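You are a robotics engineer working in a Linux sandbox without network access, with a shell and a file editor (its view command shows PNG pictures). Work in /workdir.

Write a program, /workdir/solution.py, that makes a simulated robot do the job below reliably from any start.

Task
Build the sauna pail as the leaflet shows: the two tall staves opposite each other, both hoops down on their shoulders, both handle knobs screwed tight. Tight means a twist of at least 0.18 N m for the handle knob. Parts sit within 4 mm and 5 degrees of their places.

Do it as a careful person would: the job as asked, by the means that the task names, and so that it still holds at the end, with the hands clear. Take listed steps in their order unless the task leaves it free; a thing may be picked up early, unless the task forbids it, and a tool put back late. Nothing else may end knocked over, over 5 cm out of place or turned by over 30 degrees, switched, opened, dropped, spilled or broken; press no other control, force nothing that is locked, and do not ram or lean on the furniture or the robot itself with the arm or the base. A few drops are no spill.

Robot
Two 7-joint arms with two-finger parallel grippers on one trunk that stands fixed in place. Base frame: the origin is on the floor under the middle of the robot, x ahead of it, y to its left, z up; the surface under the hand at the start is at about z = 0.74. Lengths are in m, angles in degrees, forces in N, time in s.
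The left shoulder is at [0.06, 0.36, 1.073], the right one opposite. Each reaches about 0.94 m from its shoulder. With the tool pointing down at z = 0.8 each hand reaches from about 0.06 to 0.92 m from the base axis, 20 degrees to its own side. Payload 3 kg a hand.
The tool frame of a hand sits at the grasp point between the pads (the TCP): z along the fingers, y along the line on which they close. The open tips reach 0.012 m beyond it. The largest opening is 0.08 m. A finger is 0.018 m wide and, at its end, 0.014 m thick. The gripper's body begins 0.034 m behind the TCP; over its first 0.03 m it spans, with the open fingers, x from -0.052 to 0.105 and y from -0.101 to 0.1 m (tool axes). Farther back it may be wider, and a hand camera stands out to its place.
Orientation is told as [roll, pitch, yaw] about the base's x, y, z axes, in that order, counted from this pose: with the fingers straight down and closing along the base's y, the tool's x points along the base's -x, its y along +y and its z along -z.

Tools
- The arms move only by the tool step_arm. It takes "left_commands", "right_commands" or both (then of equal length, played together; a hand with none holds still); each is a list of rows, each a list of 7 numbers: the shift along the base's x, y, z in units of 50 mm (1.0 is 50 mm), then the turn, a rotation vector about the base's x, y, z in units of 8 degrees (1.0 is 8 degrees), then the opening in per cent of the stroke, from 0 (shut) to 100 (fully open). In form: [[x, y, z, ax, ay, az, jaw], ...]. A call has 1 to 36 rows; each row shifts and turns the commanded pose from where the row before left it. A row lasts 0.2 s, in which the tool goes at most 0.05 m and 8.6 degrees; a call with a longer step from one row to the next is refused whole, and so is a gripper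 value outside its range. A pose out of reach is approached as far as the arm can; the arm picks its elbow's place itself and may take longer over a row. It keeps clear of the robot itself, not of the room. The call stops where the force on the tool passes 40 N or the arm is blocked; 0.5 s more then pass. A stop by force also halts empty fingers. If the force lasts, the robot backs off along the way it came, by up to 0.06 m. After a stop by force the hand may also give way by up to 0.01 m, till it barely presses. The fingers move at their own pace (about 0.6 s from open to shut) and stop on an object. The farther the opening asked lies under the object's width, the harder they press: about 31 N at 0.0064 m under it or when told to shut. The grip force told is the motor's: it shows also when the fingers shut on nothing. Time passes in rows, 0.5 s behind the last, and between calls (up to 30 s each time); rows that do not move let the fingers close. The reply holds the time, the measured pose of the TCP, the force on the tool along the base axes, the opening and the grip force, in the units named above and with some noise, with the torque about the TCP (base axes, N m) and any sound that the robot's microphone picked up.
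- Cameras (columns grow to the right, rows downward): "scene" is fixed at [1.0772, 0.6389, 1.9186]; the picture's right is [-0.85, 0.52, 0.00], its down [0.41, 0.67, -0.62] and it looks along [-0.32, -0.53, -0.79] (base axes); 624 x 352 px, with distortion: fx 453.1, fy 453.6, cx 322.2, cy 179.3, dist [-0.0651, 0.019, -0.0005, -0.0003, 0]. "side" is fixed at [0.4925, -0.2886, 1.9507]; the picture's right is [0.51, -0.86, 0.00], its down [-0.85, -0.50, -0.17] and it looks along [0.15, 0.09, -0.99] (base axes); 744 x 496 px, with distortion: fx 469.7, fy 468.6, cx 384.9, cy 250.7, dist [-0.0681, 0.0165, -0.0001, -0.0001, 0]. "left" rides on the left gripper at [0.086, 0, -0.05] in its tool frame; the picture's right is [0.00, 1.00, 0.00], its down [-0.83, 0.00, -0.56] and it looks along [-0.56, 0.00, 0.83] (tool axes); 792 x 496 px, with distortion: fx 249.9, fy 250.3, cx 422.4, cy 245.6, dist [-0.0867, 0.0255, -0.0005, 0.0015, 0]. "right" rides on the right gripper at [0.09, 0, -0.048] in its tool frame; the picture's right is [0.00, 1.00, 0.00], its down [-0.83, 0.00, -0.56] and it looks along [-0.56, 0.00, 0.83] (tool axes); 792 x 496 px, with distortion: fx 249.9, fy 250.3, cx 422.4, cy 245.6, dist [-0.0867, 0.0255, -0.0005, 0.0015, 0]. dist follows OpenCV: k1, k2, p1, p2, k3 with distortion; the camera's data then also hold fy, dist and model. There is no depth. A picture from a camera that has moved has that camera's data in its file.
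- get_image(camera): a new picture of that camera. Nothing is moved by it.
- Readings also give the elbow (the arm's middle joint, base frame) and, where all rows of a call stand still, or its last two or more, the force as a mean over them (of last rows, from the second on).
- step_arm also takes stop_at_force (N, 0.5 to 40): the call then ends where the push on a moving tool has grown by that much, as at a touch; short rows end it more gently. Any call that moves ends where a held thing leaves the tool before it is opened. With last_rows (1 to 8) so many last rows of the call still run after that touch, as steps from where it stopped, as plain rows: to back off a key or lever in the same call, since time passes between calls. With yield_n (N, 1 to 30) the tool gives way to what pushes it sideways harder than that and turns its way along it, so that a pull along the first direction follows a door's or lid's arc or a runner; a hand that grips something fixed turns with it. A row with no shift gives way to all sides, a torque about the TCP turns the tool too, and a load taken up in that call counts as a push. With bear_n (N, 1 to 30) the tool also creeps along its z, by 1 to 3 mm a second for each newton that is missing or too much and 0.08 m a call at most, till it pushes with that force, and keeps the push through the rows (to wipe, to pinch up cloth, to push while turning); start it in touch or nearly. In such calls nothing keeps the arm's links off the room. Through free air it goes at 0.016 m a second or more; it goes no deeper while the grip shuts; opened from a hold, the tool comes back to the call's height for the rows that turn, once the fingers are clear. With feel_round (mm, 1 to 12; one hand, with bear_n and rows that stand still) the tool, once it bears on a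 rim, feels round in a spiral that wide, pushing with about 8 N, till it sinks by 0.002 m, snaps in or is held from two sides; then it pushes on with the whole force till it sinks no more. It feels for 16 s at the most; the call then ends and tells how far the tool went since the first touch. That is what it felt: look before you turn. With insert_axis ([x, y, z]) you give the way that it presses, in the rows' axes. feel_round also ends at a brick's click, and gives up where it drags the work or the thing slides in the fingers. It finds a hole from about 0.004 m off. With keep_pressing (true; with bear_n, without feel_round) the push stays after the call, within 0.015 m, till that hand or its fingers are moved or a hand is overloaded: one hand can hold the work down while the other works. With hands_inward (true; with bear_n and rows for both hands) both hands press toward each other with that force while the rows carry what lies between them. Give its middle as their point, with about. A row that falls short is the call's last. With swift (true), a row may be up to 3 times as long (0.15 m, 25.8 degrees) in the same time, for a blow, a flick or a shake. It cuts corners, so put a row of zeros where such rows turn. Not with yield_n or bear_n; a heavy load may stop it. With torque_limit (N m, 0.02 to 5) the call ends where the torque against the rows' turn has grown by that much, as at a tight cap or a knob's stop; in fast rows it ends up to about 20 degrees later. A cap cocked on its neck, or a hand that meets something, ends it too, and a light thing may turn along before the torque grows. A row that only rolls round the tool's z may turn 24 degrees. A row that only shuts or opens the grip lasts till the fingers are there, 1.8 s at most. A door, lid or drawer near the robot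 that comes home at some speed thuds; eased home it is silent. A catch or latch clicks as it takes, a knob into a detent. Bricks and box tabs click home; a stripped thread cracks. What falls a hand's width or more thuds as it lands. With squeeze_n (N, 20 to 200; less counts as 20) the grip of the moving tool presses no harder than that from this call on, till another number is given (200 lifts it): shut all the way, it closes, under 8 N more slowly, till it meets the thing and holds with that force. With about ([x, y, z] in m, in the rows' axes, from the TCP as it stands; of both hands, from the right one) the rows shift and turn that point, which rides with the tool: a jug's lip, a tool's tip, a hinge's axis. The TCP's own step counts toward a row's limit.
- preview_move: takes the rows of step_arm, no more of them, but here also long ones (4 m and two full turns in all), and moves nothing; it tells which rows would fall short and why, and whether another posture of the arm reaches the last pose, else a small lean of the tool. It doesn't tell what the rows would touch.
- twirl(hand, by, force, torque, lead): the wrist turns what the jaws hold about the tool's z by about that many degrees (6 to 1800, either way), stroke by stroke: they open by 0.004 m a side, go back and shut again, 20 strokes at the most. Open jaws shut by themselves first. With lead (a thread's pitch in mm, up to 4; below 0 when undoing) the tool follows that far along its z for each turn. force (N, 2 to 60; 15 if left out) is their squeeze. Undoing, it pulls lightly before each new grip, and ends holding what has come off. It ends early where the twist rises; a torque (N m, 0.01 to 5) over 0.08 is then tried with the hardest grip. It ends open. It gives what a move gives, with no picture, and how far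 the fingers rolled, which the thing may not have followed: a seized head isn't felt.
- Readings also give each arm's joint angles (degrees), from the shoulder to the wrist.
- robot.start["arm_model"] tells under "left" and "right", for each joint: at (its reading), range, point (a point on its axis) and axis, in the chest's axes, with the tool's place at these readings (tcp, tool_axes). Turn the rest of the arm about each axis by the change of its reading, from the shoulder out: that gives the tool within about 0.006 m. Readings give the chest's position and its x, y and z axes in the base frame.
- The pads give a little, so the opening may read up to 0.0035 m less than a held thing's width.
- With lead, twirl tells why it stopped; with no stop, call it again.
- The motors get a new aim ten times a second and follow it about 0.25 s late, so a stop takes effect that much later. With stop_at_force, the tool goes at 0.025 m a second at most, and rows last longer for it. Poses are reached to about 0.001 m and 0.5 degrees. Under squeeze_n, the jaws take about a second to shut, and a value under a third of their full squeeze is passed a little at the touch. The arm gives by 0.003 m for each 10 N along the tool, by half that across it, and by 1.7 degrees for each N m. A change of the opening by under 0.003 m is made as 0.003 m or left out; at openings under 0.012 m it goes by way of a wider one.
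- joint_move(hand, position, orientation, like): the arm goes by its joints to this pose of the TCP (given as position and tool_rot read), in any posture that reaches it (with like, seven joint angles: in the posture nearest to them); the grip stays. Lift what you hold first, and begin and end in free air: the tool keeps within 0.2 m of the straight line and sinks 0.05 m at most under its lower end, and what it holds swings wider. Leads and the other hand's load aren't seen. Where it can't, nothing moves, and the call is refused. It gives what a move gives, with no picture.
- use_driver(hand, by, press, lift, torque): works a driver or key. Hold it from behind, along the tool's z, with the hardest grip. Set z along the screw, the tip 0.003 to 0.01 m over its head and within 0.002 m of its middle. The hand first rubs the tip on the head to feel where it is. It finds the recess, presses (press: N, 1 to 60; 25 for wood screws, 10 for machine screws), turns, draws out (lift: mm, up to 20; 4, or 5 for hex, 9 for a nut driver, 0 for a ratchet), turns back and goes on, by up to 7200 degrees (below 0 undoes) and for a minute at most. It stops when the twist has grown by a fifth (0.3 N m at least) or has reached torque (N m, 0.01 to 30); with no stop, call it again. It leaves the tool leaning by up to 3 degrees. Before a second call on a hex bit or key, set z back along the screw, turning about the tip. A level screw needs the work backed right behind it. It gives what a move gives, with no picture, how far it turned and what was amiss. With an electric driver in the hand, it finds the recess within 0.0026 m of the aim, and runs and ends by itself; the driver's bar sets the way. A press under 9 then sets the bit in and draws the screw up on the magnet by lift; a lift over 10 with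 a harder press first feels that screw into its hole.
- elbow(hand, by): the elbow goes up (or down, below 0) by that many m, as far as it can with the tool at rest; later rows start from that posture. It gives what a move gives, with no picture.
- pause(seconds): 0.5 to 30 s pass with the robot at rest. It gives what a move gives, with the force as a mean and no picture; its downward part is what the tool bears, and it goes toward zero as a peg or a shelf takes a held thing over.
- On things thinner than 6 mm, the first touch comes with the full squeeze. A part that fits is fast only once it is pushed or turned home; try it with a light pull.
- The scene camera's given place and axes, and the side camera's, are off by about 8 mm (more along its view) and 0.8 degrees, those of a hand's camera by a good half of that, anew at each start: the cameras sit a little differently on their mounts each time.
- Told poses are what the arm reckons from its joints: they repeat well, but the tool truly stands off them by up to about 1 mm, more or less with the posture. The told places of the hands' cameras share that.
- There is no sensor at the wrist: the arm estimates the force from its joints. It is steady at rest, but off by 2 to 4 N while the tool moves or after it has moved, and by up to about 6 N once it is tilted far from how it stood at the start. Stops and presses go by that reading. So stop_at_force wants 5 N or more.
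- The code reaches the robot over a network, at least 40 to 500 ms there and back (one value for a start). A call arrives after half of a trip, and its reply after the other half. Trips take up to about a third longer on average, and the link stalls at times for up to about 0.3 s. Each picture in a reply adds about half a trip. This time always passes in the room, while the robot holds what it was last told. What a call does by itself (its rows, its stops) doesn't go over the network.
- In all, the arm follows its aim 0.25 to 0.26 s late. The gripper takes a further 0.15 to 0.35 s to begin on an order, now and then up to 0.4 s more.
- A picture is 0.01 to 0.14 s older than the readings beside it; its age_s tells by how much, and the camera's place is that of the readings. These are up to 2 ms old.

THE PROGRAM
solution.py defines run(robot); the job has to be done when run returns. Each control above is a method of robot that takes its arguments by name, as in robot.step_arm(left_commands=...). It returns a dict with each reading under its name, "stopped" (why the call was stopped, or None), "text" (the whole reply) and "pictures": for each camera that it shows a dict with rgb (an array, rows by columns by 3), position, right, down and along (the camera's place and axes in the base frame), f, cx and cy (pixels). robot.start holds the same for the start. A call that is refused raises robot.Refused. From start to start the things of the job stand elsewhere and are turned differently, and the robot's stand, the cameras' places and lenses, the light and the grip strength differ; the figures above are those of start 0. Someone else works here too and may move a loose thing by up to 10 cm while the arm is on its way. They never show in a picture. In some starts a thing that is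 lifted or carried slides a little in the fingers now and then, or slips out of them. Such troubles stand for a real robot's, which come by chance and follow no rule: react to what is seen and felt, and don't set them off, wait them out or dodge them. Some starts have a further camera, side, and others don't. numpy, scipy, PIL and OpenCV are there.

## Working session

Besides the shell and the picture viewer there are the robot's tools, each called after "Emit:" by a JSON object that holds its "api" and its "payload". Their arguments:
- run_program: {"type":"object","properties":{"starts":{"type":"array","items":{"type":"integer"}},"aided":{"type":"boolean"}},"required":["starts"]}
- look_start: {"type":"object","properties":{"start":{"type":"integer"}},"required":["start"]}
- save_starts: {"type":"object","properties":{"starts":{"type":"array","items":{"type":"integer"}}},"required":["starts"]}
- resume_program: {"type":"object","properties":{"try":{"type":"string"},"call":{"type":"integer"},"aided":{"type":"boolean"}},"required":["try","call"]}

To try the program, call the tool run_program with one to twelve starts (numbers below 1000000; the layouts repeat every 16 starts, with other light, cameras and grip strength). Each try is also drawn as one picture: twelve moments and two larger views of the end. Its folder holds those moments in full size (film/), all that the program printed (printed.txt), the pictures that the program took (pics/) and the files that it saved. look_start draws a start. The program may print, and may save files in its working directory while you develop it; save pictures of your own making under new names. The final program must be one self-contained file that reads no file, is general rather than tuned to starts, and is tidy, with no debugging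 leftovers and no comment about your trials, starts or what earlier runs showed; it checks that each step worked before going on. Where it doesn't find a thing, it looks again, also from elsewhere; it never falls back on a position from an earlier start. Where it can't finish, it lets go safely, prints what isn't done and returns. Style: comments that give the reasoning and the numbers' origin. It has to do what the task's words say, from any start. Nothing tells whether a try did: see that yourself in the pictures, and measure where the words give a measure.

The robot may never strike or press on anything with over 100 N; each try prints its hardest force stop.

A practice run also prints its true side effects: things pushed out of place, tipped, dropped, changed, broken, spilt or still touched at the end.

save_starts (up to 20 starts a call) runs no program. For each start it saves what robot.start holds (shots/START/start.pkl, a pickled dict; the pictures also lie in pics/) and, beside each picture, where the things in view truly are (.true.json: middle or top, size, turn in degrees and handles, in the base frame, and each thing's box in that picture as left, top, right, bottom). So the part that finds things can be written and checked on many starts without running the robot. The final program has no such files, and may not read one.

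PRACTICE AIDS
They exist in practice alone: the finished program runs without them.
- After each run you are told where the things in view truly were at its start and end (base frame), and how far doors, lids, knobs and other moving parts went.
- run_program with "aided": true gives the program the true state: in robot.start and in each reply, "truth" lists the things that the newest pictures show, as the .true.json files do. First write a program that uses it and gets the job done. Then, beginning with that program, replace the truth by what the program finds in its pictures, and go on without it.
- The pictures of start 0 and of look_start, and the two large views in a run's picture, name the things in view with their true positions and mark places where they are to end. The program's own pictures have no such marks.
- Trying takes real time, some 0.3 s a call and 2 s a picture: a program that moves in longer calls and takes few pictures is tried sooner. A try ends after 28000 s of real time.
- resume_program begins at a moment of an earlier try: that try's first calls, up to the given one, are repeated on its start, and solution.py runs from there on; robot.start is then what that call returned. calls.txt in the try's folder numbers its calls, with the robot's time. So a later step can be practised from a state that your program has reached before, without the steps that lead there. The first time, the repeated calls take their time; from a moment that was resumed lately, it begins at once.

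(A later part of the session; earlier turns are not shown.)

```bash
cd /workdir; cat dev/src/50_bench.py
```

```text
# ------------------------------------------------------------------ the bench
# What is known of the things, and the skills that all steps share: travel, look, pick and place.

Grip = namedtuple("Grip", "pose width opening cost")  # the pose is the tool's, in the thing's frame
Sight = namedtuple("Sight", "local share count wood other")  # a pose in the fingers, and how a picture bears it out
# Shares of matched outline: for a thing where it is expected, and for one where it could be
# mistaken, as a bar that is shifted along itself, whose long edges still match.
SURE, CERTAIN = 0.65, 0.78
FEW = 15  # samples: with fewer in sight, a picture tells nothing of a thing
CLEAR = 0.016  # kept round the hand and its load on the way
SNUG = 0.003  # the least gap between the hand and what it works beside
CEILING = 1.25
# Flat pads fix a held thing but for sliding along them and turning about the closing line.
# A tall stave that has slid down to its round stud can turn about that as well.
IN_HAND = spread((1, 2, 1), (0.7, 1, 0.3))
SWUNG = spread((2, 2, 2), (0.7, 8, 0.3))
BY_THE_STUD = spread((1, 2, 1), (2, 0.5, 3))
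LEANING = spread((0.3, 0.3, 0.5), (0.6, 0.6, 0.7))  # a tenon's play in its slot
STUCK = spread((3, 3, 5), (5, 5, 5))
SETTLED = spread((0.5, 0.5, 0.5), (0.05, 0.05, 0.2))
# Aims (x, y, yaw) for a part that catches: the same once more, about one clearance to each side, then farther.
NUDGES = [(0, 0, 0), (0, 0, 0), (0.0012, 0, 0.7), (-0.0012, 0, -0.7), (0, 0.0012, -0.7), (0, -0.0012, 0.7),
          (0.003, 0, 0), (-0.003, 0, 0), (0, 0.003, 0), (0, -0.003, 0)]
OVERVIEW = [(0.6, -0.45, 0), (0.7, -0.2, -70), (0.6, 0.05, 10), (0.7, -0.2, 100)]  # x, y, yaw: they cover the table
# What a thing is made of, the yaws for the rough search, and the turns that only the edges tell apart.
HALF_TURN = range(0, 180, 4)
APPEARANCE = {BOTTOM: (WARM, [0], (0, -10, 10, -20, -30)), RACK: (WARM, HALF_TURN, (0, 180)), LINER: (BLACK, [0], [0]),
              WIDE_HOOP: (WARM, HALF_TURN, [0]), NARROW_HOOP: (WARM, HALF_TURN, [0]), BAR: (WARM, HALF_TURN, [0]),
              KNOB: (WARM, [0], (0, 20, 40))}


class Bench:
    def __init__(self, robot):
        self.robot = robot
        self.left, self.right = Arm(robot, "left"), Arm(robot, "right")
        self.things = []
        self.top = None  # the cells of GRID that are bare table but for the things

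    def group(self, thing):
        return [thing] + [t for t in self.things if t.parent is thing]

    def room(self, without=()):
        return Room(t for t in self.things if t not in without)

    # -------------------------------------------------------------- keeping clear

    @staticmethod
    def gaps(arm, pose, posture, opening, room, load=None):
        """Free space from the arm and its load to each thing and, last, to the table."""
        bodies = arm.hand_bodies(pose, opening) + posture.bodies
        if load is not None:
            bodies.append((load.shape, pose @ load.local))
        return np.r_[room.gaps(bodies), min(carry(p, s.corners)[:, 2].min() for s, p in bodies) - TABLE]

    def column(self, arm, pose, opening, room, rise):
        """As gaps, for the hand coming down to a pose from `rise` above it, and what that costs:
        a swivelled elbow, an arm near its full stretch. It has to keep 3 mm of reach for corrections."""
        poses = [backed(pose, height) for height in np.linspace(0, rise, 2 + int(rise / 0.06))]
        postures = arm.postures(poses)
        if postures is None or max(p.stretch for p in postures) > arm.upper_arm + arm.forearm - 0.01:
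            return None, np.inf
        gaps = np.min([self.gaps(arm, *pair, opening, room) for pair in zip(poses, postures)], axis=0)
        return gaps, max((p.swivel / 30) ** 2 + max(0, p.stretch - 0.69) / 0.02 for p in postures)

    def effort(self, arm, pose, grip, room, rise=0.05):
        """What it costs to have the hand at this grip on a thing at that pose; infinite if it can't be."""
        gaps, cost = self.column(arm, pose @ grip.pose, grip.opening, room, rise)
        if gaps is None or gaps[:-1].min() < SNUG or gaps[-1] < 0.0005:
            return np.inf
        return cost + grip.cost + SNUG / gaps[:-1].min()

    def route(self, arm, goal):
        """A path to a tool pose: straight up, across, straight down; the shortest one that is clear.
        The hand turns the way round that its last joint has room for."""
        room, opening = self.room([arm.held]), arm.width if arm.held else max(arm.width, arm.opening)
        first, arrival = arm.here, arm.postures([goal, shifted(goal, 0.11 * UP)]) or arm.postures([goal])
        if arrival is None:
            raise Trouble(f"the {arm.name} arm does not reach so far")
        last = coordinates(goal, first[3] + arm.sense * (arm.joints[6] - arrival[0].last_joint))

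        def posture(point):
            return arm.posture(pose_at(point), arm.joints[6] - arm.sense * (point[3] - first[3]))

        def clear(point):
            # Close to its ends the way is taken slowly, and may pass nearer.
            least = min(CLEAR, *(0.006 + np.linalg.norm((point - p)[:2]) / 4 for p in (first, last)))
            stand = posture(point)
            return stand is not None and self.gaps(arm, pose_at(point), stand, opening, room, arm.held).min() >= least

        def raised(point, z):
            higher = (np.r_[point[:2], height, point[3:]] for height in np.arange(z, point[2], -0.005))
            return next(filter(posture, higher), point)

        # A way may bend once, at any stage of the hand's turn. It costs the rows that it takes.
        ways, bends = [], [np.zeros(3)] + [size * heading(a) for a in range(0, 360, 45) for size in (0.07, 0.14)]
        for z in np.arange(min(first[2], last[2]), CEILING, 0.015):
            start, end = raised(first, z), raised(last, z)
            if clear(start) and clear(end):
                spots, turns = np.hsplit(np.linspace(start, end, 3), 2)
                vias = [[np.r_[spot + bend, turn]] for spot, bend, turn in itertools.product(spots, bends, turns)]
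                # A long turn may need a detour to where the arm reaches with the hand any way round.
                inner = (arm.shoulder + 0.5 * unit((spots[1] - arm.shoulder) * (1, 1, 0))) * (1, 1, 0) + spots[1] * UP
                for via in [[], *vias, [np.r_[inner, turn] for turn in turns]]:
                    points = [start, *via, end]
                    rows = np.linalg.norm(np.diff(points, axis=0) / np.repeat([FREE, ROW_TURN], 3), axis=1)
                    ways.append(((start[2] + end[2]) / NEAR + rows.sum() + 3 * len(via), points))
        for _, points in sorted(ways, key=lambda way: way[0]):
            legs = list(zip(points, points[1:]))
            samples = [point for a, b in legs for point in line(a, b, 0.02, 10)]
            if clear(points[1]) and all(clear(point) for k in (3, 1, 0, 2) for point in samples[k::4]):
                across = [point for a, b in legs for point in line(a, b, FREE)]
                return [first] + line(first, points[0], NEAR) + across + line(points[-1], last, NEAR)
        raise Trouble(f"no clear way for the {arm.name} arm")

    def travel(self, arm, goal):
        arm.move(self.route(arm, goal), rest=1)
        # The arm swivels its elbow down to get round its joints' limits, and leaves it there.
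        posture = arm.posture(arm.pose, arm.joints[6])
        if posture is not None and arm.elbow[2] < posture.elbow[2] - 0.015:
            arm.read(self.robot.elbow(hand=arm.name, by=float(posture.elbow[2] - arm.elbow[2])))

    def park(self, arm):
        """Off to the arm's own side, short of the table and above everything on it."""
        pose = tool((0.45, np.copysign(0.5, arm.shoulder[1]), 1.12))
        if apart(arm.pose, pose)[0] > 0.02:
            self.travel(arm, pose)

    # -------------------------------------------------------------- looking

    def shown(self, thing, views):
        """Whether the pictures show the thing, and what rests on it, at its present pose."""
        share, count = match(self.group(thing), views, self.things)
        return count >= FEW and share >= (CERTAIN if thing.shape is BAR else SURE)

    def track(self, thing, views, freedom=STANDING, reach=0.004, start=None):
        """Corrects the thing's pose, if the pictures show it near where it is thought to be. The fit
        sets out from what is known without it, level on the table, so that errors don't add up."""
        before = thing.pose
        thing.pose = on_table(before) if start is None else start
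        fit(thing, views, self.things, freedom, reach)
        if self.shown(thing, views):
            return True
        thing.pose = before
        return False

    def search(self, thing, views, freedom=STANDING):
        """Looks all over the table for a thing, in whatever turn."""
        before, group = thing.pose, self.group(thing)
        others = [t for t in self.things if t not in group]
        material, yaws, turns = APPEARANCE[thing.shape]
        best = SURE if len(group) > 1 else CERTAIN, None
        for pose in candidates(group, views, material, yaws, others):
            for turn in turns:
                thing.pose = frame(pose[:3, 3], turn) @ frame(-pose[:3, 3]) @ pose
                fit(thing, views, others + group, freedom, reach=0.008)
                share, count = match(group, views, others + group)
                if count >= FEW and share > best[0] and Room(others).gaps([(thing.shape, thing.pose)]).min(initial=1) > -0.003:
                    best = share, thing.pose
        thing.pose = before if best[1] is None else best[1]
        return best[1] is not None

    def viewpoint(self, arm, target, yaw, lean, height):
        """A tool pose over the target, or as near to that as the arm can safely get."""
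        inward = unit((arm.shoulder - target) * (1, 1, 0))
        for rise, back in sorted(itertools.product(np.arange(0, 0.25, 0.05), repeat=2), key=sum):
            pose = tool(target + back * inward + (height + rise) * UP, yaw, lean)
            gaps, cost = self.column(arm, pose, STROKE, self.room([arm.held]), 0.05)
            if cost < 1 and gaps.min() >= 0.025:
                return pose
        return None

    def views_of(self, arm, target, angles, height, back=0.0):
        """Pictures with the hand at each (yaw, lean), over the target or `back` from it on the camera's side."""
        views = []
        for yaw, lean in angles:
            pose = self.viewpoint(arm, target - back * heading(yaw), yaw, lean, height)
            if pose is not None:
                self.travel(arm, pose)
                views.append(arm.look())
        return views

    def confirm(self, arm, thing, views):
        """Makes sure of a thing's place before the hand comes nearer. If someone has moved it, it
        is sought, and the step has to be planned anew."""
        if not self.track(thing, views):
            if not self.search(thing, views):
                self.seek(arm, thing)
            raise Trouble(f"the {thing.name} is not where it was")

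    def seek(self, arm, thing):
        """Looks for a thing from high over its last place, and then over the whole table."""
        views = []
        for x, y, yaw in [(*thing.position[:2], 0), (*thing.position[:2], 90), *OVERVIEW]:
            views += self.views_of(arm, np.array([x, y, TABLE]), [(yaw, 0)], 0.3)
            if views and self.search(thing, views):
                return True
        return False

    def sits(self, thing, seat, views):
        """Whether the pictures show the thing on that seat, or stuck on its way down to it. It is
        put where they show it, or else on the seat."""
        thing.place = seat
        self.track(seat.parent, views)
        best = CERTAIN, None
        for rise in np.arange(0, 0.07, 0.008):
            thing.pose = shifted(seat.pose, rise * UP)
            fit(thing, views, self.things, STUCK if rise else LEANING, 0.008 if rise else 0.003)
            share, count = match([thing], views, self.things)
            say('sits', thing.name, round(rise, 3), f'{share:.2f} n={count:.0f}', delta(seat.pose, thing.pose))
            if count >= FEW and share >= SURE and thing.rests_on(seat):
                thing.place = seat
                return True
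            if count >= FEW and share > best[0]:
                best = share, thing.place
        thing.place = best[1] or seat
        return best[1] is not None

    def follow(self, arm, view):
        """Corrects the pose of the held thing in the fingers."""
        thing, pivot, before = arm.held, upright(arm.pose), arm.held.local
        stave = thing.shape in (SHORT, TALL)
        usual = BY_THE_STUD if arm.width < arm.grip.width - 0.003 else IN_HAND

        def trial(grasp, slide=0, swing=0, freedom=usual, reach=0.004):
            thing.pose = pivot @ frame((0, 0, slide), pitch=swing) @ inverse(pivot) @ arm.pose @ grasp
            fit(thing, [view], self.things, freedom, reach, pivot)
            return Sight(thing.local, *match([thing], [view], self.things), *(view.wood_in(thing, self.things) if stave else (0, 0)))

        def evidence(sight):
            return sight.count * (2 * sight.share - 1)

        seen = trial(arm.grasp)
        if seen.other > FEW + 0.08 * seen.wood:
            # A stave's long edges look the same when it has slid along them, but its area doesn't.
            slides = [trial(inverse(arm.grip.pose), slide) for slide in np.arange(0, 0.049, 0.003)]
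            slid = max(slides, key=lambda sight: sight.wood - sight.other)
            if slid.other < seen.other / 2 and slid.share > seen.share:
                seen, arm.grasp = slid, slid.local
        if seen.count >= FEW and seen.share < CERTAIN:
            slid = max((trial(arm.grasp, slide, swing, np.maximum(usual, SWUNG), 0.006) for swing in (0, -7, 7, -15, 15)
                        for slide in ([0] if stave else (0, 0.005, 0.01))), key=evidence)
            if slid.share >= SURE and evidence(slid) > evidence(seen) + 10:
                seen, arm.grasp = slid, slid.local
        arm.in_sight = seen.count < FEW or seen.share >= SURE  # the pail hides what goes down beside it
        thing.local = seen.local if seen.local is arm.grasp or seen.count >= FEW and arm.in_sight else before

    # -------------------------------------------------------------- handling

    def pick(self, arm, thing, grip, target, lift=0.05):
        """Hovers over the thing, looks once more, takes it, lifts it clear and sees how it hangs."""
        top = carry(thing.pose, thing.shape.corners)[:, 2].max()
        rise = max(0.0, top - (thing.pose @ grip.pose)[2, 3]) + 0.035  # the fingertips stay 20 mm over it
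        arm.opening = grip.opening
        self.travel(arm, shifted(thing.pose @ grip.pose, rise * UP))
        self.confirm(arm, thing.parent or thing, [arm.look()])
        pose = thing.pose @ grip.pose
        arm.go((shifted(pose, rise * UP), NEAR), (pose, 0.01))
        arm.set_opening(0.0)
        arm.held, arm.grip, arm.grasp, arm.source, arm.target = thing, grip, inverse(grip.pose), thing.place, target
        thing.place = Place(arm.grasp, arm)
        if arm.width < EMPTY or abs(arm.width - grip.width) > 0.003:
            arm.lose()
        arm.go((shifted(pose, lift * UP), NEAR), rest=1)
        self.watch(arm, target)

    def release(self, arm, place):
        arm.held.place, arm.held = place, None
        arm.set_opening(arm.grip.opening)

    @staticmethod
    def holding(arm, seat, offset=(0, 0, 0), yaw=0):
        """The tool pose that puts the held thing at that offset from a seat."""
        return seat.pose @ frame(offset, yaw) @ inverse(arm.held.local)

    def suits(self, arm, seat):
        """Whether the thing can be seated as it now sits in the fingers. A knob has to lie on the wrist's axis."""
        grip = arm.grip._replace(pose=inverse(arm.grasp))
        slide, swing = apart(grip.pose, arm.grip.pose)
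        if slide < 0.002 and swing < 2:
            return arm.in_sight
        return arm.in_sight and arm.held.shape is not KNOB and self.effort(arm, seat.pose, grip, self.room([arm.held])) < np.inf

    def watch(self, arm, seat):
        """Looks at the held thing on its way to a seat, and gives the picture."""
        view = arm.look()
        self.follow(arm, view)
        if seat is not arm.source and not self.suits(arm, seat):
            raise Trouble(f"the {arm.held.name} has slid in the fingers")
        return view

    def lower(self, arm, seat, stops, surveyed=False):
        """Brings the held thing down onto a seat and lets go. It looks at each stop, which is an
        offset from the seat, and then goes exactly over the next one before it sinks. A thing
        that catches may just tilt in the fingers, unfelt, so the picture has to show it down.
        It shows the thing and the seat together, so that most errors of the camera cancel."""
        thing, base = arm.held, seat.parent

        def look():
            views = [self.watch(arm, seat)]
            if not surveyed:
                self.track(base, views, SETTLED, reach=0.002, start=base.pose)

        self.travel(arm, self.holding(arm, seat, stops[0]))
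        views = [self.watch(arm, seat)]
        if not surveyed:
            self.confirm(arm, base, views)
        for here, there in zip(stops, stops[1:] + [(0, 0, -0.003)]):
            for x, y, yaw in NUDGES:
                above, below = (self.holding(arm, seat, (there[0] + x, there[1] + y, z), yaw) for z in (here[2], there[2]))
                arm.touch(above, below)
                if thing.shape in (SHORT, TALL) and 0.002 < thing.excess(seat) < TENON - 0.0025:
                    arm.touch(below, force=20)  # the tenon has entered, but binds
                look()
                say('excess', thing.name, round(1e3 * thing.excess(seat), 1), 'of', round(1e3 * there[2]), delta(seat.pose, thing.pose))
                if thing.excess(seat) < max(there[2] + 0.005, TOLERANCE):
                    break
                back = max(0.002, self.holding(arm, seat, here)[2, 3] - arm.position[2])
                arm.go((shifted(arm.pose, back * UP), FINE), rest=1)
                look()
            else:
                raise Trouble(f"the {thing.name} is caught")
        self.release(arm, seat)

    def put_down(self, arm, place):
        """Sets the held thing on the table."""
        self.travel(arm, self.holding(arm, place, (0, 0, 0.03)))
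        self.follow(arm, arm.look())
        arm.touch(self.holding(arm, place, (0, 0, -0.002)))
        self.release(arm, place)

    def free_places(self, thing, turns=(0,), pitch=0.025, despite=()):
        """Poses for a thing between the others on the table, those nearest to its own first."""
        room, here = self.room([*self.group(thing), *despite]), on_table(thing.pose)
        shifts = pitch * np.arange(-16, 17)
        for x, y, turn in sorted(itertools.product(shifts, shifts, turns), key=lambda p: np.linalg.norm((p[0], p[1], p[2] / 900))):
            pose = frame(here[:3, 3] + (x, y, 0), yaw_of(here) + turn)
            cells = (carry(pose, thing.shape.skin)[None, :, :2] - GRID[0, 0]) / CELL
            if sample(self.top, cells[..., ::-1]).all() and room.gaps([(thing.shape, pose)]).min() > 0.012:
                yield pose
```

```bash
cd /workdir; sed -n 1,290p dev/src/60_job.py
```

```text
# ------------------------------------------------------------------ the job

def stave_grips(tall):
    """Across the thickness near the top, either way round. Leaning the hand over, and gripping
    5 mm off the middle, lets it pass close by a tall stave's neck."""
    x, z, width = (-0.0004, NECK_HEIGHT - 0.009, 0.010) if tall else (0.0006, STAVE_HEIGHT - 0.014, 0.012)
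    angles = [(-20, 0), (-30, 0), (-40, 0), (-47, 0), (-53, 0)] if tall else [(0, 0), (-14, 0), (14, 0), (-30, 0.005)]
    return [Grip(tool(-offset * heading(yaw) + (x, 0, z), yaw, lean), width, 0.036, abs(lean) / 60)
            for yaw in (-90, 90) for lean, offset in angles]


def ear_grips(radius, z, leans):
    """The camera is over the hoop's middle, and the hand leans outward."""
    return [Grip(frame(yaw=ear) @ tool((radius, 0, z), 0, lean), 0.0136, 0.04, abs(lean - leans[0]) / 30)
            for ear in (0, 180) for lean in leans]


def wall_grips(radius, z, turns, leans):
    """One finger inside a round wall and one outside."""
    return [Grip(frame(yaw=turn) @ tool((radius, 0, z), yaw, lean), 0.0025, 0.03, abs(lean) / 60)
            for turn in turns for yaw in (-90, 90) for lean in leans]


def bar_grips(offsets, leans):
    """Across the width; towards an end where the pail leaves no room for the hand in the middle."""
    return [Grip(frame(yaw=yaw) @ tool((x, 0, 0.016 if lean else 0.0135), 0, lean), 0.0256, 0.045, abs(x) / 0.05 + abs(lean) / 40)
            for yaw in (0, 180) for x in offsets for lean in leans]


def knob_grips(leans):
    """With each pad on two lobes."""
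    return [Grip(tool((0, 0, 0.017 if lean else 0.015), yaw, lean), 0.029, 0.05, abs(lean) / 40)
            for yaw in range(0, 360, 60) for lean in leans]


# Grips for setting a part in its place, and spare ones for only laying it down elsewhere.
STAVE_GRIPS = {SHORT: stave_grips(False), TALL: stave_grips(True)}
GRIPS = {WIDE_HOOP: ear_grips(0.108, 0.017, (37, 45)),
         NARROW_HOOP: ear_grips(0.0995, 0.0135, (0, 10)),
         LINER: wall_grips(LINER_RADIUS - 0.0015, LINER_HEIGHT + 0.001, range(0, 360, 30), [0]),
         BAR: bar_grips([0], (0, 15)),
         KNOB: knob_grips([0])}
PAST_EARS = [turn for turn in range(0, 360, 15) if abs(wrap(turn, 180)) > 20]
SPARE_GRIPS = {WIDE_HOOP: wall_grips(0.092, 0.017, PAST_EARS, (0, -30, 30)),
               NARROW_HOOP: wall_grips(0.088, 0.016, PAST_EARS, (0, -30, 30)),
               LINER: wall_grips(LINER_RADIUS - 0.0015, LINER_HEIGHT - 0.003, range(0, 360, 30), (0, -30, 30)),
               BAR: bar_grips((0, -0.03, 0.03, -0.06, 0.06, -0.086, 0.086), (0, -20, 20, -40, 40, 55)),
               KNOB: knob_grips((0, -20, 20, -40, 40, 55))}
# Heights over the bottom on a part's way down. It stops just above each edge that it could catch
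# on, and just below where a picture can tell that it has passed. The last height is its seat's.
LEVELS = {WIDE_HOOP: (STUD_HEIGHT + 0.02, STAVE_HEIGHT + 0.01, SHOULDERS[1] + 0.005, SHOULDERS[0]),
          NARROW_HOOP: (STUD_HEIGHT + 0.02, NECK_HEIGHT + 0.005, NECK_HEIGHT - 0.015, STAVE_HEIGHT + 0.005, SHOULDERS[1]),
          LINER: (STUD_HEIGHT + 0.02, NECK_HEIGHT + 0.005, STAVE_HEIGHT + 0.005, STAVE_HEIGHT - 0.03, 0),
          BAR: (STUD_HEIGHT + 0.062, STUD_HEIGHT + 0.017, STUD_HEIGHT + 0.004, STUD_HEIGHT - 0.009, NECK_HEIGHT),
          KNOB: (STUD_HEIGHT + 0.03, STUD_HEIGHT)}
STAVE_LIFT = TENON + STAVE_HEIGHT + 0.02  # takes a tenon over the short staves
FINGERTIP = 0.012
NEAR_ENOUGH = 0.69  # the pail's middle from the right shoulder; the upright hand reaches 0.79 m
ASKED, TWIST_ERROR = 0.18, 0.02  # N m: the task's twist, and the scatter of its reading
# The thread takes the stud from 0.7 mm off at most: aims in rings, no farther than twice that apart.
KNOB_AIMS = circle(0, 2) + circle(0.001, 6) + circle(0.002, 10) + circle(0.003, 14)
SCREWED = spread((1.5, 1.5, 2), (0.1, 0.1, 10))
TRIES = 5
Way = namedtuple("Way", "cost arm grip seat")


class Job(Bench):
    def __init__(self, robot):
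        super().__init__(robot)
        somewhere = frame(TABLE * UP)
        self.pail = Thing("pail", BOTTOM, somewhere)
        self.rack = Thing("rack", RACK, somewhere)
        self.staves = [Thing("short stave", SHORT, slot, self.rack) for slot in RACK_SLOTS]
        self.wide = Thing("wide hoop", WIDE_HOOP, somewhere)
        self.narrow = Thing("narrow hoop", NARROW_HOOP, somewhere)
        self.liner = Thing("liner", LINER, somewhere)
        self.bar = Thing("handle bar", BAR, somewhere)
        self.knobs = [Thing(name, KNOB, somewhere) for name in ("first knob", "second knob")]
        self.parts = [self.wide, self.narrow, self.liner, self.bar] + self.knobs  # in the leaflet's order
        self.done, self.plan = [], []
        self.overviews = 0

    @property
    def filled(self):
        """The staves in the pail by their slots' numbers. The tall ones go into 0 and 6."""
        slots = {round(yaw_of(stave.local) / 30) % 12: stave for stave in self.staves if stave.parent is self.pail}
        return {k: stave for k, stave in slots.items() if stave.rests_on(Place(SLOTS[k], self.pail))}

    def seats(self, part):
        """The part's place in the pail, in each turn that will do. The hoops' ears stand square to the handle."""
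        level = LEVELS[part.shape][-1]
        if part in self.knobs:
            return [Place(SLOTS[6 * self.knobs.index(part)] @ frame(level * UP), self.pail)]
        yaws = {LINER: range(0, 360, 30), BAR: (0, 180)}.get(part.shape, (-90, 90))
        return [Place(frame((BOTTOM_HEIGHT + level) * UP, yaw), self.pail) for yaw in yaws]

    # -------------------------------------------------------------- finding the parts

    def overview(self):
        """Pictures of the table from above everything on it, with the hand turned three ways.
        Each further time they are taken from other places."""
        side, views = (0, 1, -1)[self.overviews % 3], []
        self.overviews += 1
        for x, y, yaw in OVERVIEW:
            self.travel(self.right, tool((x - 0.04 * side, y + 0.07 * side, 1.11), yaw + 20 * side))
            views.append(self.right.look())
        return views

    def find_parts(self):
        self.things = []
        for arm in (self.left, self.right):
            arm.step(arm.rows(arm.path([(shifted(arm.pose, (1.12 - arm.position[2]) * UP), FREE)])))
        self.park(self.left)
        views = self.overview()
        # The camera's mount is unknown so far: find the bottom in one picture, then fit both to all.
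        if not any(self.search(self.pail, [view], freedom=spread((10, 10, 8), (0.5, 0.5, 10))) for view in views):
            raise Trouble("the pail's bottom is not to be seen")
        self.pail.pose = on_table(self.pail.pose)
        self.things.append(self.pail)
        for count in range(1, len(views) + 1):
            fit(self.pail, views[:count], self.things, reach=0.012, calibrate=True)
        self.things += [self.rack] + self.staves
        for stave in self.staves:
            stave.name, stave.shape = "short stave", SHORT
        if not self.search(self.rack, views):
            raise Trouble("the rack is not to be seen")
        for stave in sorted(self.staves, key=lambda stave: self.neck_seen(stave, views))[-2:]:
            stave.name, stave.shape = "tall stave", TALL
        for part in [self.liner, self.wide, self.narrow, self.bar] + self.knobs:
            if not self.search(part, views):
                raise Trouble(f"the {part.name} is not to be seen")
            self.things.append(part)
        self.top = bare_table(views, self.things)
        if not self.calibrate(self.right, self.pail, [(180, -20), (70, 0), (-50, -25)], views):
            raise Trouble("the pictures of the pail's bottom don't agree")

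    def neck_seen(self, stave, views):
        neck = Thing("neck", NECK, stave.pose)
        return match([neck], views, self.things + [neck])[0]

    def calibrate(self, arm, thing, angles, views=()):
        """Close looks at a thing's slots from several sides tell how the camera sits on the hand."""
        views, before = list(views) + self.views_of(arm, thing.position, angles, 0.13), (arm.mount, thing.pose)
        for reach in (0.015, 0.005):
            thing.pose = on_table(thing.pose)
            fit(thing, views, self.things, reach=reach, calibrate=True)
        # Each picture has to agree: the thing may have been moved between two of them.
        shares = [share for share, count in (match([thing], [view], self.things) for view in views) if count >= FEW]
        say('shares', np.round(shares, 2))
        arm.calibrated = len(shares) >= 3 and min(shares) >= SURE
        if not arm.calibrated:
            arm.mount, thing.pose = before
        return arm.calibrated

    def use(self, arm):
        """Gets an arm ready to work. The two arms' readings disagree by up to 3 mm, so each goes
        by its own camera."""
        self.park(self.left if arm is self.right else self.right)
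        if not arm.calibrated and not self.calibrate(arm, self.rack, [(0, 0), (90, -15), (-90, -15), (-170, 0)]):
            self.seek(self.use(self.right), self.rack)
            raise Trouble("the pictures of the rack don't agree")
        return arm

    # -------------------------------------------------------------- planning

    def sites(self):
        return [Thing("stave", TALL if k % 6 == 0 else SHORT, slot, self.pail) for k, slot in enumerate(SLOTS)]

    def plan_staves(self):
        """The cheapest (stave, grip, slot) sequence in the leaflet's order, or None. Whether a grip
        can be used depends on which staves stand near it then, in the rack and in the pail."""
        arm, filled = self.right, self.filled
        sites = self.sites() + [stave for stave in self.staves if stave not in filled.values()]
        room, ways = Room(sites + [t for t in self.things if t not in self.staves]), {}
        for k, site in enumerate(sites):
            for n, grip in enumerate(STAVE_GRIPS[site.shape] if k not in filled else []):
                rise = 0.08 if site.shape is TALL and k < 12 else STAVE_LIFT
                gaps, cost = self.column(arm, site.pose @ grip.pose, grip.opening, room, rise)
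                outside = shifted(site.pose @ frame((0.01 * (k < 12), 0, 0)) @ grip.pose, rise * UP)
                if gaps is not None and gaps[len(sites):].min() > SNUG and arm.posture(outside):
                    ways[k, n] = cost + grip.cost, {m for m in range(len(sites)) if m != k and gaps[m] < SNUG}
        moves = {}
        for (source, n), (slot, m) in itertools.product(ways, ways):
            if slot < 12 <= source and n == m and sites[source].shape is sites[slot].shape:
                (one, beside), (two, near) = ways[source, n], ways[slot, n]
                moves.setdefault((source, slot), []).append((one + two, n, (beside | near) - {source, slot}))
        known = {}

        def best(taken):
            empty = [[k for k in ks if k not in taken] for ks in ((0, 6), range(1, 6), range(7, 12))]
            slots = empty[0] or next((side for side in empty[1:] if 0 < len(side) < 5), empty[1] + empty[2])
            if slots and taken not in known:
                known[taken] = np.inf, None
                for source, slot in itertools.product(taken, slots):
                    free = [(cost, n) for cost, n, blocks in moves.get((source, slot), []) if taken.isdisjoint(blocks)]
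                    if free:
                        cost, n = min(free)
                        after, rest = best(taken ^ {source, slot})
                        cost += after + 0.5 * ({(slot - 1) % 12, (slot + 1) % 12} <= taken)  # a tight fit
                        if cost < known[taken][0]:
                            known[taken] = cost, [(sites[source], STAVE_GRIPS[sites[source].shape][n], slot)] + rest
            return known[taken] if slots else (0.0, [])

        return best(frozenset(filled) | frozenset(range(12, len(sites))))[1]

    def room_for(self, part):
        """The other things as they will stand when the part's turn has come."""
        earlier = self.parts[:self.parts.index(part)]
        seated = [Thing(t.name, t.shape, self.seats(t)[0].pose) for t in earlier]
        return Room(self.sites() + seated + [t for t in self.things if t not in self.staves + earlier + [part]])

    def ways(self, part):
        """The ways of holding the part in its place. The knobs are left to the right arm."""
        room, levels = self.room_for(part), LEVELS[part.shape]
        arms = [self.right] if part in self.knobs else [self.right, self.left]
        for arm, grip, seat in itertools.product(arms, GRIPS[part.shape], self.seats(part)):
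            cost = self.effort(arm, seat.pose, grip, room, levels[0] - levels[-1])
            if cost < np.inf:
                yield Way(cost + (arm is self.left), arm, grip, seat)

    def cheapest(self, ways, pose, room):
        """Of the ways, the best one for also having the hand on the thing at that pose, or None."""
        best, least = None, np.inf
        for way in sorted(ways, key=lambda way: way.cost):
            cost = way.cost + self.effort(way.arm, pose, way.grip, room) if way.cost < least else np.inf
            if cost < least:
                best, least = way, cost
        return best

    def choose_handle(self):
        """Numbers the slots so that the whole job can be done where the bottom is. The tall staves
        best stand 25 degrees left of the right arm's line of reach: then its last joint has room
        for all the others."""
        start, away = self.pail.pose, (self.pail.position - self.right.shoulder)[:2]
        turns = sorted(range(0, 360, 30), key=lambda turn: abs(wrap(yaw_of(start) + turn - bearing(away) - 25)))
        for turn in turns[:3] if np.linalg.norm(away) < NEAR_ENOUGH else []:
            self.pail.pose = start @ frame(yaw=turn)
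            if all(any(self.ways(part)) for part in self.parts) and self.plan_staves():
                return True
        self.pail.pose = start
        return False

    # -------------------------------------------------------------- making room

    def choose_site(self):
        """The least shift of the bottom after which the job can be done, small things aside.
        It is aimed 15 mm nearer than it need be, since it lags behind the fingers that draw it."""
        start, small = self.pail.pose, [self.bar] + self.knobs
        room = self.room([self.pail] + small)
        poses = (pose for pose in self.free_places(self.pail, pitch=0.0125, despite=small)
                 if np.linalg.norm((pose[:3, 3] - self.right.shoulder)[:2]) < NEAR_ENOUGH - 0.015
                 and room.gaps([(BOTTOM, placed(start, p)) for p in np.linspace(start[:3, 3], pose[:3, 3], 8)[2:]]).min() > 0)
        for pose in itertools.chain([start], itertools.islice(poses, 60)):
            self.pail.pose = placed(start, pose[:3, 3])
            good = self.choose_handle()
            self.pail.pose = placed(self.pail.pose, start[:3, 3])
            if good:
                return (pose - start)[:3, 3] * (1, 1, 0)
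        raise Trouble("there is no place for the pail within reach")

    def prepare(self):
        """Once the pail stands, it can't be drawn nearer, nor can the hand get at small things close to it."""
        shift = self.choose_site()
        for part in [self.bar] + self.knobs:
            self.make_room(part, shift)
        if shift.any():
            self.draw(self.pail, shift)
            if not self.choose_handle():
                raise Trouble("the pail's bottom did not follow")

    def draw(self, thing, shift):
        """Slides a flat thing along under two fingertips."""
        arm, room = self.right, self.room([thing])
        away = (thing.position - arm.shoulder) * (1, 1, 0)
        spot = thing.position - np.clip(np.linalg.norm(away) - 0.75, 0, 0.06) * unit(away) + (thing.shape.high[2] + FINGERTIP) * UP
        grips = [Grip(inverse(thing.pose) @ tool(spot, bearing(away) + turn), 0, 0.06, abs(turn) / 180) for turn in range(-180, 180, 30)]
        way = self.cheapest([Way(self.effort(arm, thing.pose, grip, room), arm, grip, None) for grip in grips],
                            shifted(thing.pose, shift), room)
        if way is None:
            raise Trouble(f"the {thing.name} is out of reach")
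        arm.opening = way.grip.opening
        self.travel(arm, shifted(thing.pose @ way.grip.pose, 0.025 * UP))
        self.confirm(arm, thing, [arm.look()])
        # The arm gives 3 mm for 10 N, which is more than the bottom weighs; 2 mm are for errors.
        # It has to creep up to the touch, or its own mass strikes with 40 N.
        pose = shifted(thing.pose @ way.grip.pose, -0.005 * UP)
        arm.go((shifted(pose, 0.009 * UP), FINE), (pose, 0.0012), (shifted(pose, shift), FINE), rest=1)
        thing.pose = shifted(thing.pose, shift)
```

```bash
cd /workdir; sed -n 290,560p dev/src/60_job.py; cat dev/src/90_run.py
```

```text
        thing.pose = shifted(thing.pose, shift)
        arm.go((shifted(arm.pose, 0.1 * UP), NEAR), rest=1)
        views = [arm.look()]
        if not self.track(thing, views, reach=0.008):
            self.confirm(arm, thing, views)

    def make_room(self, part, shift=np.zeros(3)):
        """Gives the way to take the part and seat it when its turn has come and the pail is shifted
        by so much, or None. If there will be none as it lies, it is laid down elsewhere now."""
        self.pail.pose = shifted(self.pail.pose, shift)
        ways, then = list(self.ways(part)), self.room_for(part)
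        self.pail.pose = shifted(self.pail.pose, -shift)

        def way_from(pose):
            in_the_way = shift.any() and then.gaps([(part.shape, pose)]).min() < SNUG
            return None if in_the_way else self.cheapest(ways, pose, then)

        if ways and way_from(part.pose) is None:
            now = self.room([part])
            spares = [Way(self.effort(arm, part.pose, grip, now) + (arm is self.left), arm, grip, None)
                      for arm in (self.right, self.left) for grip in SPARE_GRIPS[part.shape]]
            spares = [way for way in spares if way.cost < np.inf]
            turns = [0] if part.shape in (KNOB, LINER) else range(-90, 90, 15)
            for pose in self.free_places(part, turns) if spares else []:
                # With a margin, as it won't lie exactly there.
                if all(way_from(shifted(pose, 0.008 * heading(angle))) for angle in (0, 120, 240)):
                    spare = self.cheapest(spares, pose, now)
                    if spare:
                        self.pick(self.use(spare.arm), part, spare.grip, Place(pose))
                        self.put_down(spare.arm, Place(pose))
                        break
        return way_from(part.pose)

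    # -------------------------------------------------------------- the leaflet's steps

    def next_stave(self):
        if not self.filled:
            self.prepare()
        # The places change a little with each look; a plan that has held so far still holds then.
        self.plan = self.plan_staves() or [move for move in self.plan if move[0].parent is self.rack]
        if not self.plan:
            raise Trouble("the staves are out of reach")
        stave, grip, slot = self.plan[0]
        arm, seat = self.use(self.right), Place(SLOTS[slot], self.pail)
        self.pick(arm, stave, grip, seat, STAVE_LIFT)
        # The staves are wedges: 6 mm further out there are 3 mm more between the neighbours.
        self.lower(arm, seat, [(0.006, 0, 0.06 if stave.shape is TALL else STAVE_LIFT), (0.006, 0, TENON + 0.006)])

    def fetch(self, part):
        way = self.make_room(part)
        if way is None:
            raise Trouble(f"the {part.name} is out of reach")
        self.pick(self.use(way.arm), part, way.grip, way.seat)
        return way.arm, way.seat

    def seated(self, part):
        return any(part.rests_on(seat) for seat in self.seats(part))

    def set_part(self, part):
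        """A hoop, the liner or the bar."""
        if not self.seated(part):
            arm, seat = self.fetch(part)
            stops = [(0, 0, level - LEVELS[part.shape][-1]) for level in LEVELS[part.shape][:-1]]
            if part is self.bar:
                height = stops.pop(0)[2]
                one, two = self.survey(arm, seat, [(0, side, height) for side in (0.048, -0.048)], (0, 6))
                seat = Place(frame((*(one + two)[:2] / 2, seat.local[2, 3]), yaw_of(seat.local) + bearing(one - two)), self.pail)
            self.lower(arm, seat, stops, surveyed=part is self.bar)
        # The hand's camera has not seen a hoop go down the last part of the way.
        if part in (self.wide, self.narrow):
            self.sits(part, part.place, self.side_views(self.use(self.right)))
            if not self.seated(part):
                raise Trouble(f"the {part.name} is not down on its shoulder")
        self.done.append(part)

    def side_views(self, arm):
        """The pail from the robot's side, along the handle and across it."""
        yaws = sorted((yaw_of(self.pail.pose) + turn for turn in range(0, 360, 90)), key=lambda yaw: abs(wrap(yaw - 40)))
        return self.views_of(arm, self.pail.position, [(yaw, -25) for yaw in yaws[:2]], 0.2, back=0.19)

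    def survey(self, arm, seat, offsets, slots):
        """Gives the studs' tips in the pail's frame. The tall staves have some play, and the held
        thing hides their studs: so it is moved to either side, and each stave's lean is measured."""
        views = []
        for offset in offsets:
            self.travel(arm, self.holding(arm, seat, offset))
            views.append(self.watch(arm, seat))
        self.confirm(arm, self.pail, views)
        for slot in slots:
            self.track(self.filled[slot], views, LEANING, start=self.pail.pose @ SLOTS[slot])
        return [carry(self.filled[slot].local, STUD_HEIGHT * UP) for slot in slots]

    def start_knob(self, knob, slot):
        """Sets the knob on its stud, and keeps the fingers shut on it."""
        arm, seat = self.fetch(knob)
        turn = tool_angles(arm.grip.pose)[0]  # taken off, so that the camera is over the pail's middle
        seat = Place(seat.local @ frame(yaw=-turn), self.pail)
        tip, = self.survey(arm, seat, [carry(frame(yaw=turn), (-0.015, side, 0.02)) for side in (0.035, -0.035)], [slot])
        seat = Place(placed(seat.local, tip), self.pail)
        self.travel(arm, self.holding(arm, seat, (0, 0, 0.008)))
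        # The stud enters the thread by 3 mm, which shows against a first touch beside the hole.
        heights = []
        for x, y in [0.006 * heading(turn + 90)[:2], *KNOB_AIMS]:
            self.watch(arm, seat)
            arm.go((self.holding(arm, seat, (x, y, 0.004)), FINE), rest=1)
            arm.touch(*(self.holding(arm, seat, (x, y, z)) for z in (0.003, -0.006)))
            arm.step(arm.still(4), bear_n=6)
            heights.append((knob.position - seat.position)[2])
            say('knob touch', delta(seat.pose, knob.pose))
            if heights[-1] < heights[0] - 0.0015:
                knob.place, arm.held = Place(inverse(self.pail.pose) @ knob.pose, self.pail), None
                return
            arm.go((shifted(arm.pose, 0.008 * UP), FINE), rest=1)
        raise Trouble(f"the {knob.name} won't go on its stud")

    def grip_knob(self, knob):
        """Comes down round a knob on its stud, with the last joint near the middle of its range."""
        arm = self.right
        yaw = tool_angles(arm.pose)[0] + arm.sense * (arm.joints[6] - arm.last_joint.mean()) + 45
        pose = tool(knob.position + 0.0155 * UP, yaw_of(knob.pose) + 60 * round((yaw - yaw_of(knob.pose)) / 60))
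        arm.opening = 0.044
        self.travel(arm, shifted(pose, 0.015 * UP))
        arm.go((pose, FINE))

    def find_knob(self, knob, seat):
        """Lets go of a knob and sees how far down its stud it is."""
        arm = self.right
        arm.set_opening(0.044)
        arm.go((shifted(arm.pose, 0.015 * UP), FINE), rest=1)
        views, found = [arm.look()], []
        knob.place = Place(seat.pose)  # has no say while the pail, which may have turned along, is fitted
        self.track(self.pail, views, reach=0.008)
        for rise, yaw in itertools.product((0, 0.003, 0.006), (0, 20, 40)):
            knob.place = Place(seat.local @ frame(rise * UP, yaw), self.pail)
            fit(knob, views, self.things, SCREWED, 0.003)
            found.append((match([knob], views, self.things)[0] - 10 * rise, knob.local))
        share, knob.local = max(found, key=lambda result: result[0])
        say('knob seen', round(share, 2), delta(seat.pose, knob.pose))
        if share < 0.5:
            arm.held = knob
            arm.lose()

    def set_knob(self, knob):
        arm, slot = self.right, 6 * self.knobs.index(knob)
        if knob.parent is self.pail:
            self.grip_knob(knob)
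        else:
            self.start_knob(knob, slot)
        seat = Place(self.filled[slot].local @ frame((NECK_HEIGHT + BAR_HEIGHT) * UP), self.pail)
        # Six turns of an M6 thread, in calls of about a minute; never on till the fingertips are on the bar.
        for _ in range(6):
            reply = arm.read(self.robot.twirl(hand=arm.name, by=1800, force=15, torque=0.12, lead=1.0))
            if reply["stopped"] or (arm.position - seat.position)[2] < FINGERTIP:
                break
        self.find_knob(knob, seat)
        if knob.excess(seat) > 0.003:
            raise Trouble(f"the {knob.name} is not down on the bar")
        twist = self.tighten(knob)
        self.find_knob(knob, seat)
        if twist < ASKED + 1.5 * TWIST_ERROR:
            raise Trouble(f"the {knob.name} is not tight")
        self.done.append(knob)

    def tighten(self, knob):
        """Strokes of 6 degrees, each with a new grip, till one of them takes the twist asked for
        with a safe margin. Gives the highest twist that the knob has taken."""
        arm, best = self.right, 0.0
        self.grip_knob(knob)
        height = arm.position[2]
        for _ in range(12):
            arm.set_opening(0.0)
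            # By its own weight the pail would turn along from 0.2 N m on; aiming 3 mm lower adds 10 N.
            arm.step([[0, 0, -0.003 / 0.05, 0, 0, 0, 0]] + [[0, 0, 0, 0, 0, -3 / 8, 0]] * 2 + arm.still(1))
            # The reading's error changes by 0.1 N m as the arm moves, but not as the fingers let go.
            loaded = arm.twist
            arm.set_opening(0.044)
            best = max(best, loaded - arm.twist)
            say('stroke', round(loaded - arm.twist, 2))
            if best >= ASKED + 3.5 * TWIST_ERROR:
                break
            arm.go((shifted(arm.pose, (height - arm.position[2]) * UP), FINE))
        return best

    def inspect(self):
        """A last look at the whole pail. Gives the parts that it shows out of their places."""
        views = self.side_views(self.use(self.right))
        return [part for part in self.parts[:4] if self.sits(part, part.place, views) and not self.seated(part)]

    # -------------------------------------------------------------- when something goes wrong

    def put_back(self, arm):
        if arm.source.parent is None:
            self.put_down(arm, arm.source)
        else:
            self.lower(arm, arm.source, [(0, 0, STAVE_LIFT), (0, 0, TENON + 0.006)])

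    def locate(self, arm):
        """Finds what has slipped out: where it came from or where it was to go, or else on the table."""
        thing, below = arm.lost, arm.lost.place
        arm.set_opening(arm.grip.opening)
        for place in (arm.source, arm.target):
            if place.parent is not None and thing.shape is not KNOB and np.linalg.norm((place.position - below.position)[:2]) < 0.05:
                thing.place = place
                top = place.position + thing.shape.high[2] * UP
                views = self.side_views(arm) if thing in (self.wide, self.narrow) else self.views_of(arm, top, [(0, 0), (90, 0)], 0.08)
                if self.sits(thing, place, views):
                    break
        else:
            thing.place = below
            if thing.shape not in APPEARANCE or not self.seek(arm, thing):
                raise Trouble(f"the {thing.name} is not to be found")
        arm.lost = None

    def attempt(self, step, *arguments):
        """Each try at a step begins with empty hands, and with every thing's place known."""
        for tries_left in reversed(range(TRIES)):
            try:
                for arm in (self.left, self.right):
                    if arm.held is not None:
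                        self.put_back(arm)
                    if arm.lost is not None:
                        self.locate(arm)
                return step(*arguments)
            except (Trouble, self.robot.Refused) as trouble:
                if not tries_left:
                    raise Trouble(str(trouble)) from trouble

    def finish(self):
        """Sets down what is still held, and takes both hands clear."""
        for arm in (self.left, self.right):
            for place in itertools.islice(self.free_places(arm.held), 0, 40, 8) if arm.held else []:
                with suppress(Trouble, self.robot.Refused):
                    if arm.held is not None:
                        self.put_down(arm, Place(place))
            with suppress(Trouble, self.robot.Refused):
                arm.held = None
                arm.set_opening(max(arm.opening, 0.04))
                self.park(arm)

    # -------------------------------------------------------------- the order of work

    def build(self):
        if not self.right.calibrated:
            self.attempt(self.find_parts)
        while len(self.filled) < 12:
            self.attempt(self.next_stave)
        for part in self.parts:
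            if part not in self.done:
                self.attempt(self.set_knob if part in self.knobs else self.set_part, part)
        for part in self.attempt(self.inspect):
            self.done.remove(part)

    def undone(self):
        missing = 12 - len(self.filled)
        return [f"{missing} of the staves"] * (missing > 0) + [f"the {part.name}" for part in self.parts if part not in self.done]


def run(robot):
    job = Job(robot)
    try:
        job.build()
    except Trouble as trouble:
        print(f"Stopped: {trouble}.")
    finally:
        job.finish()
    undone = job.undone()
    print(f"Not done: {', '.join(undone)}." if undone else "The pail is built.")
```

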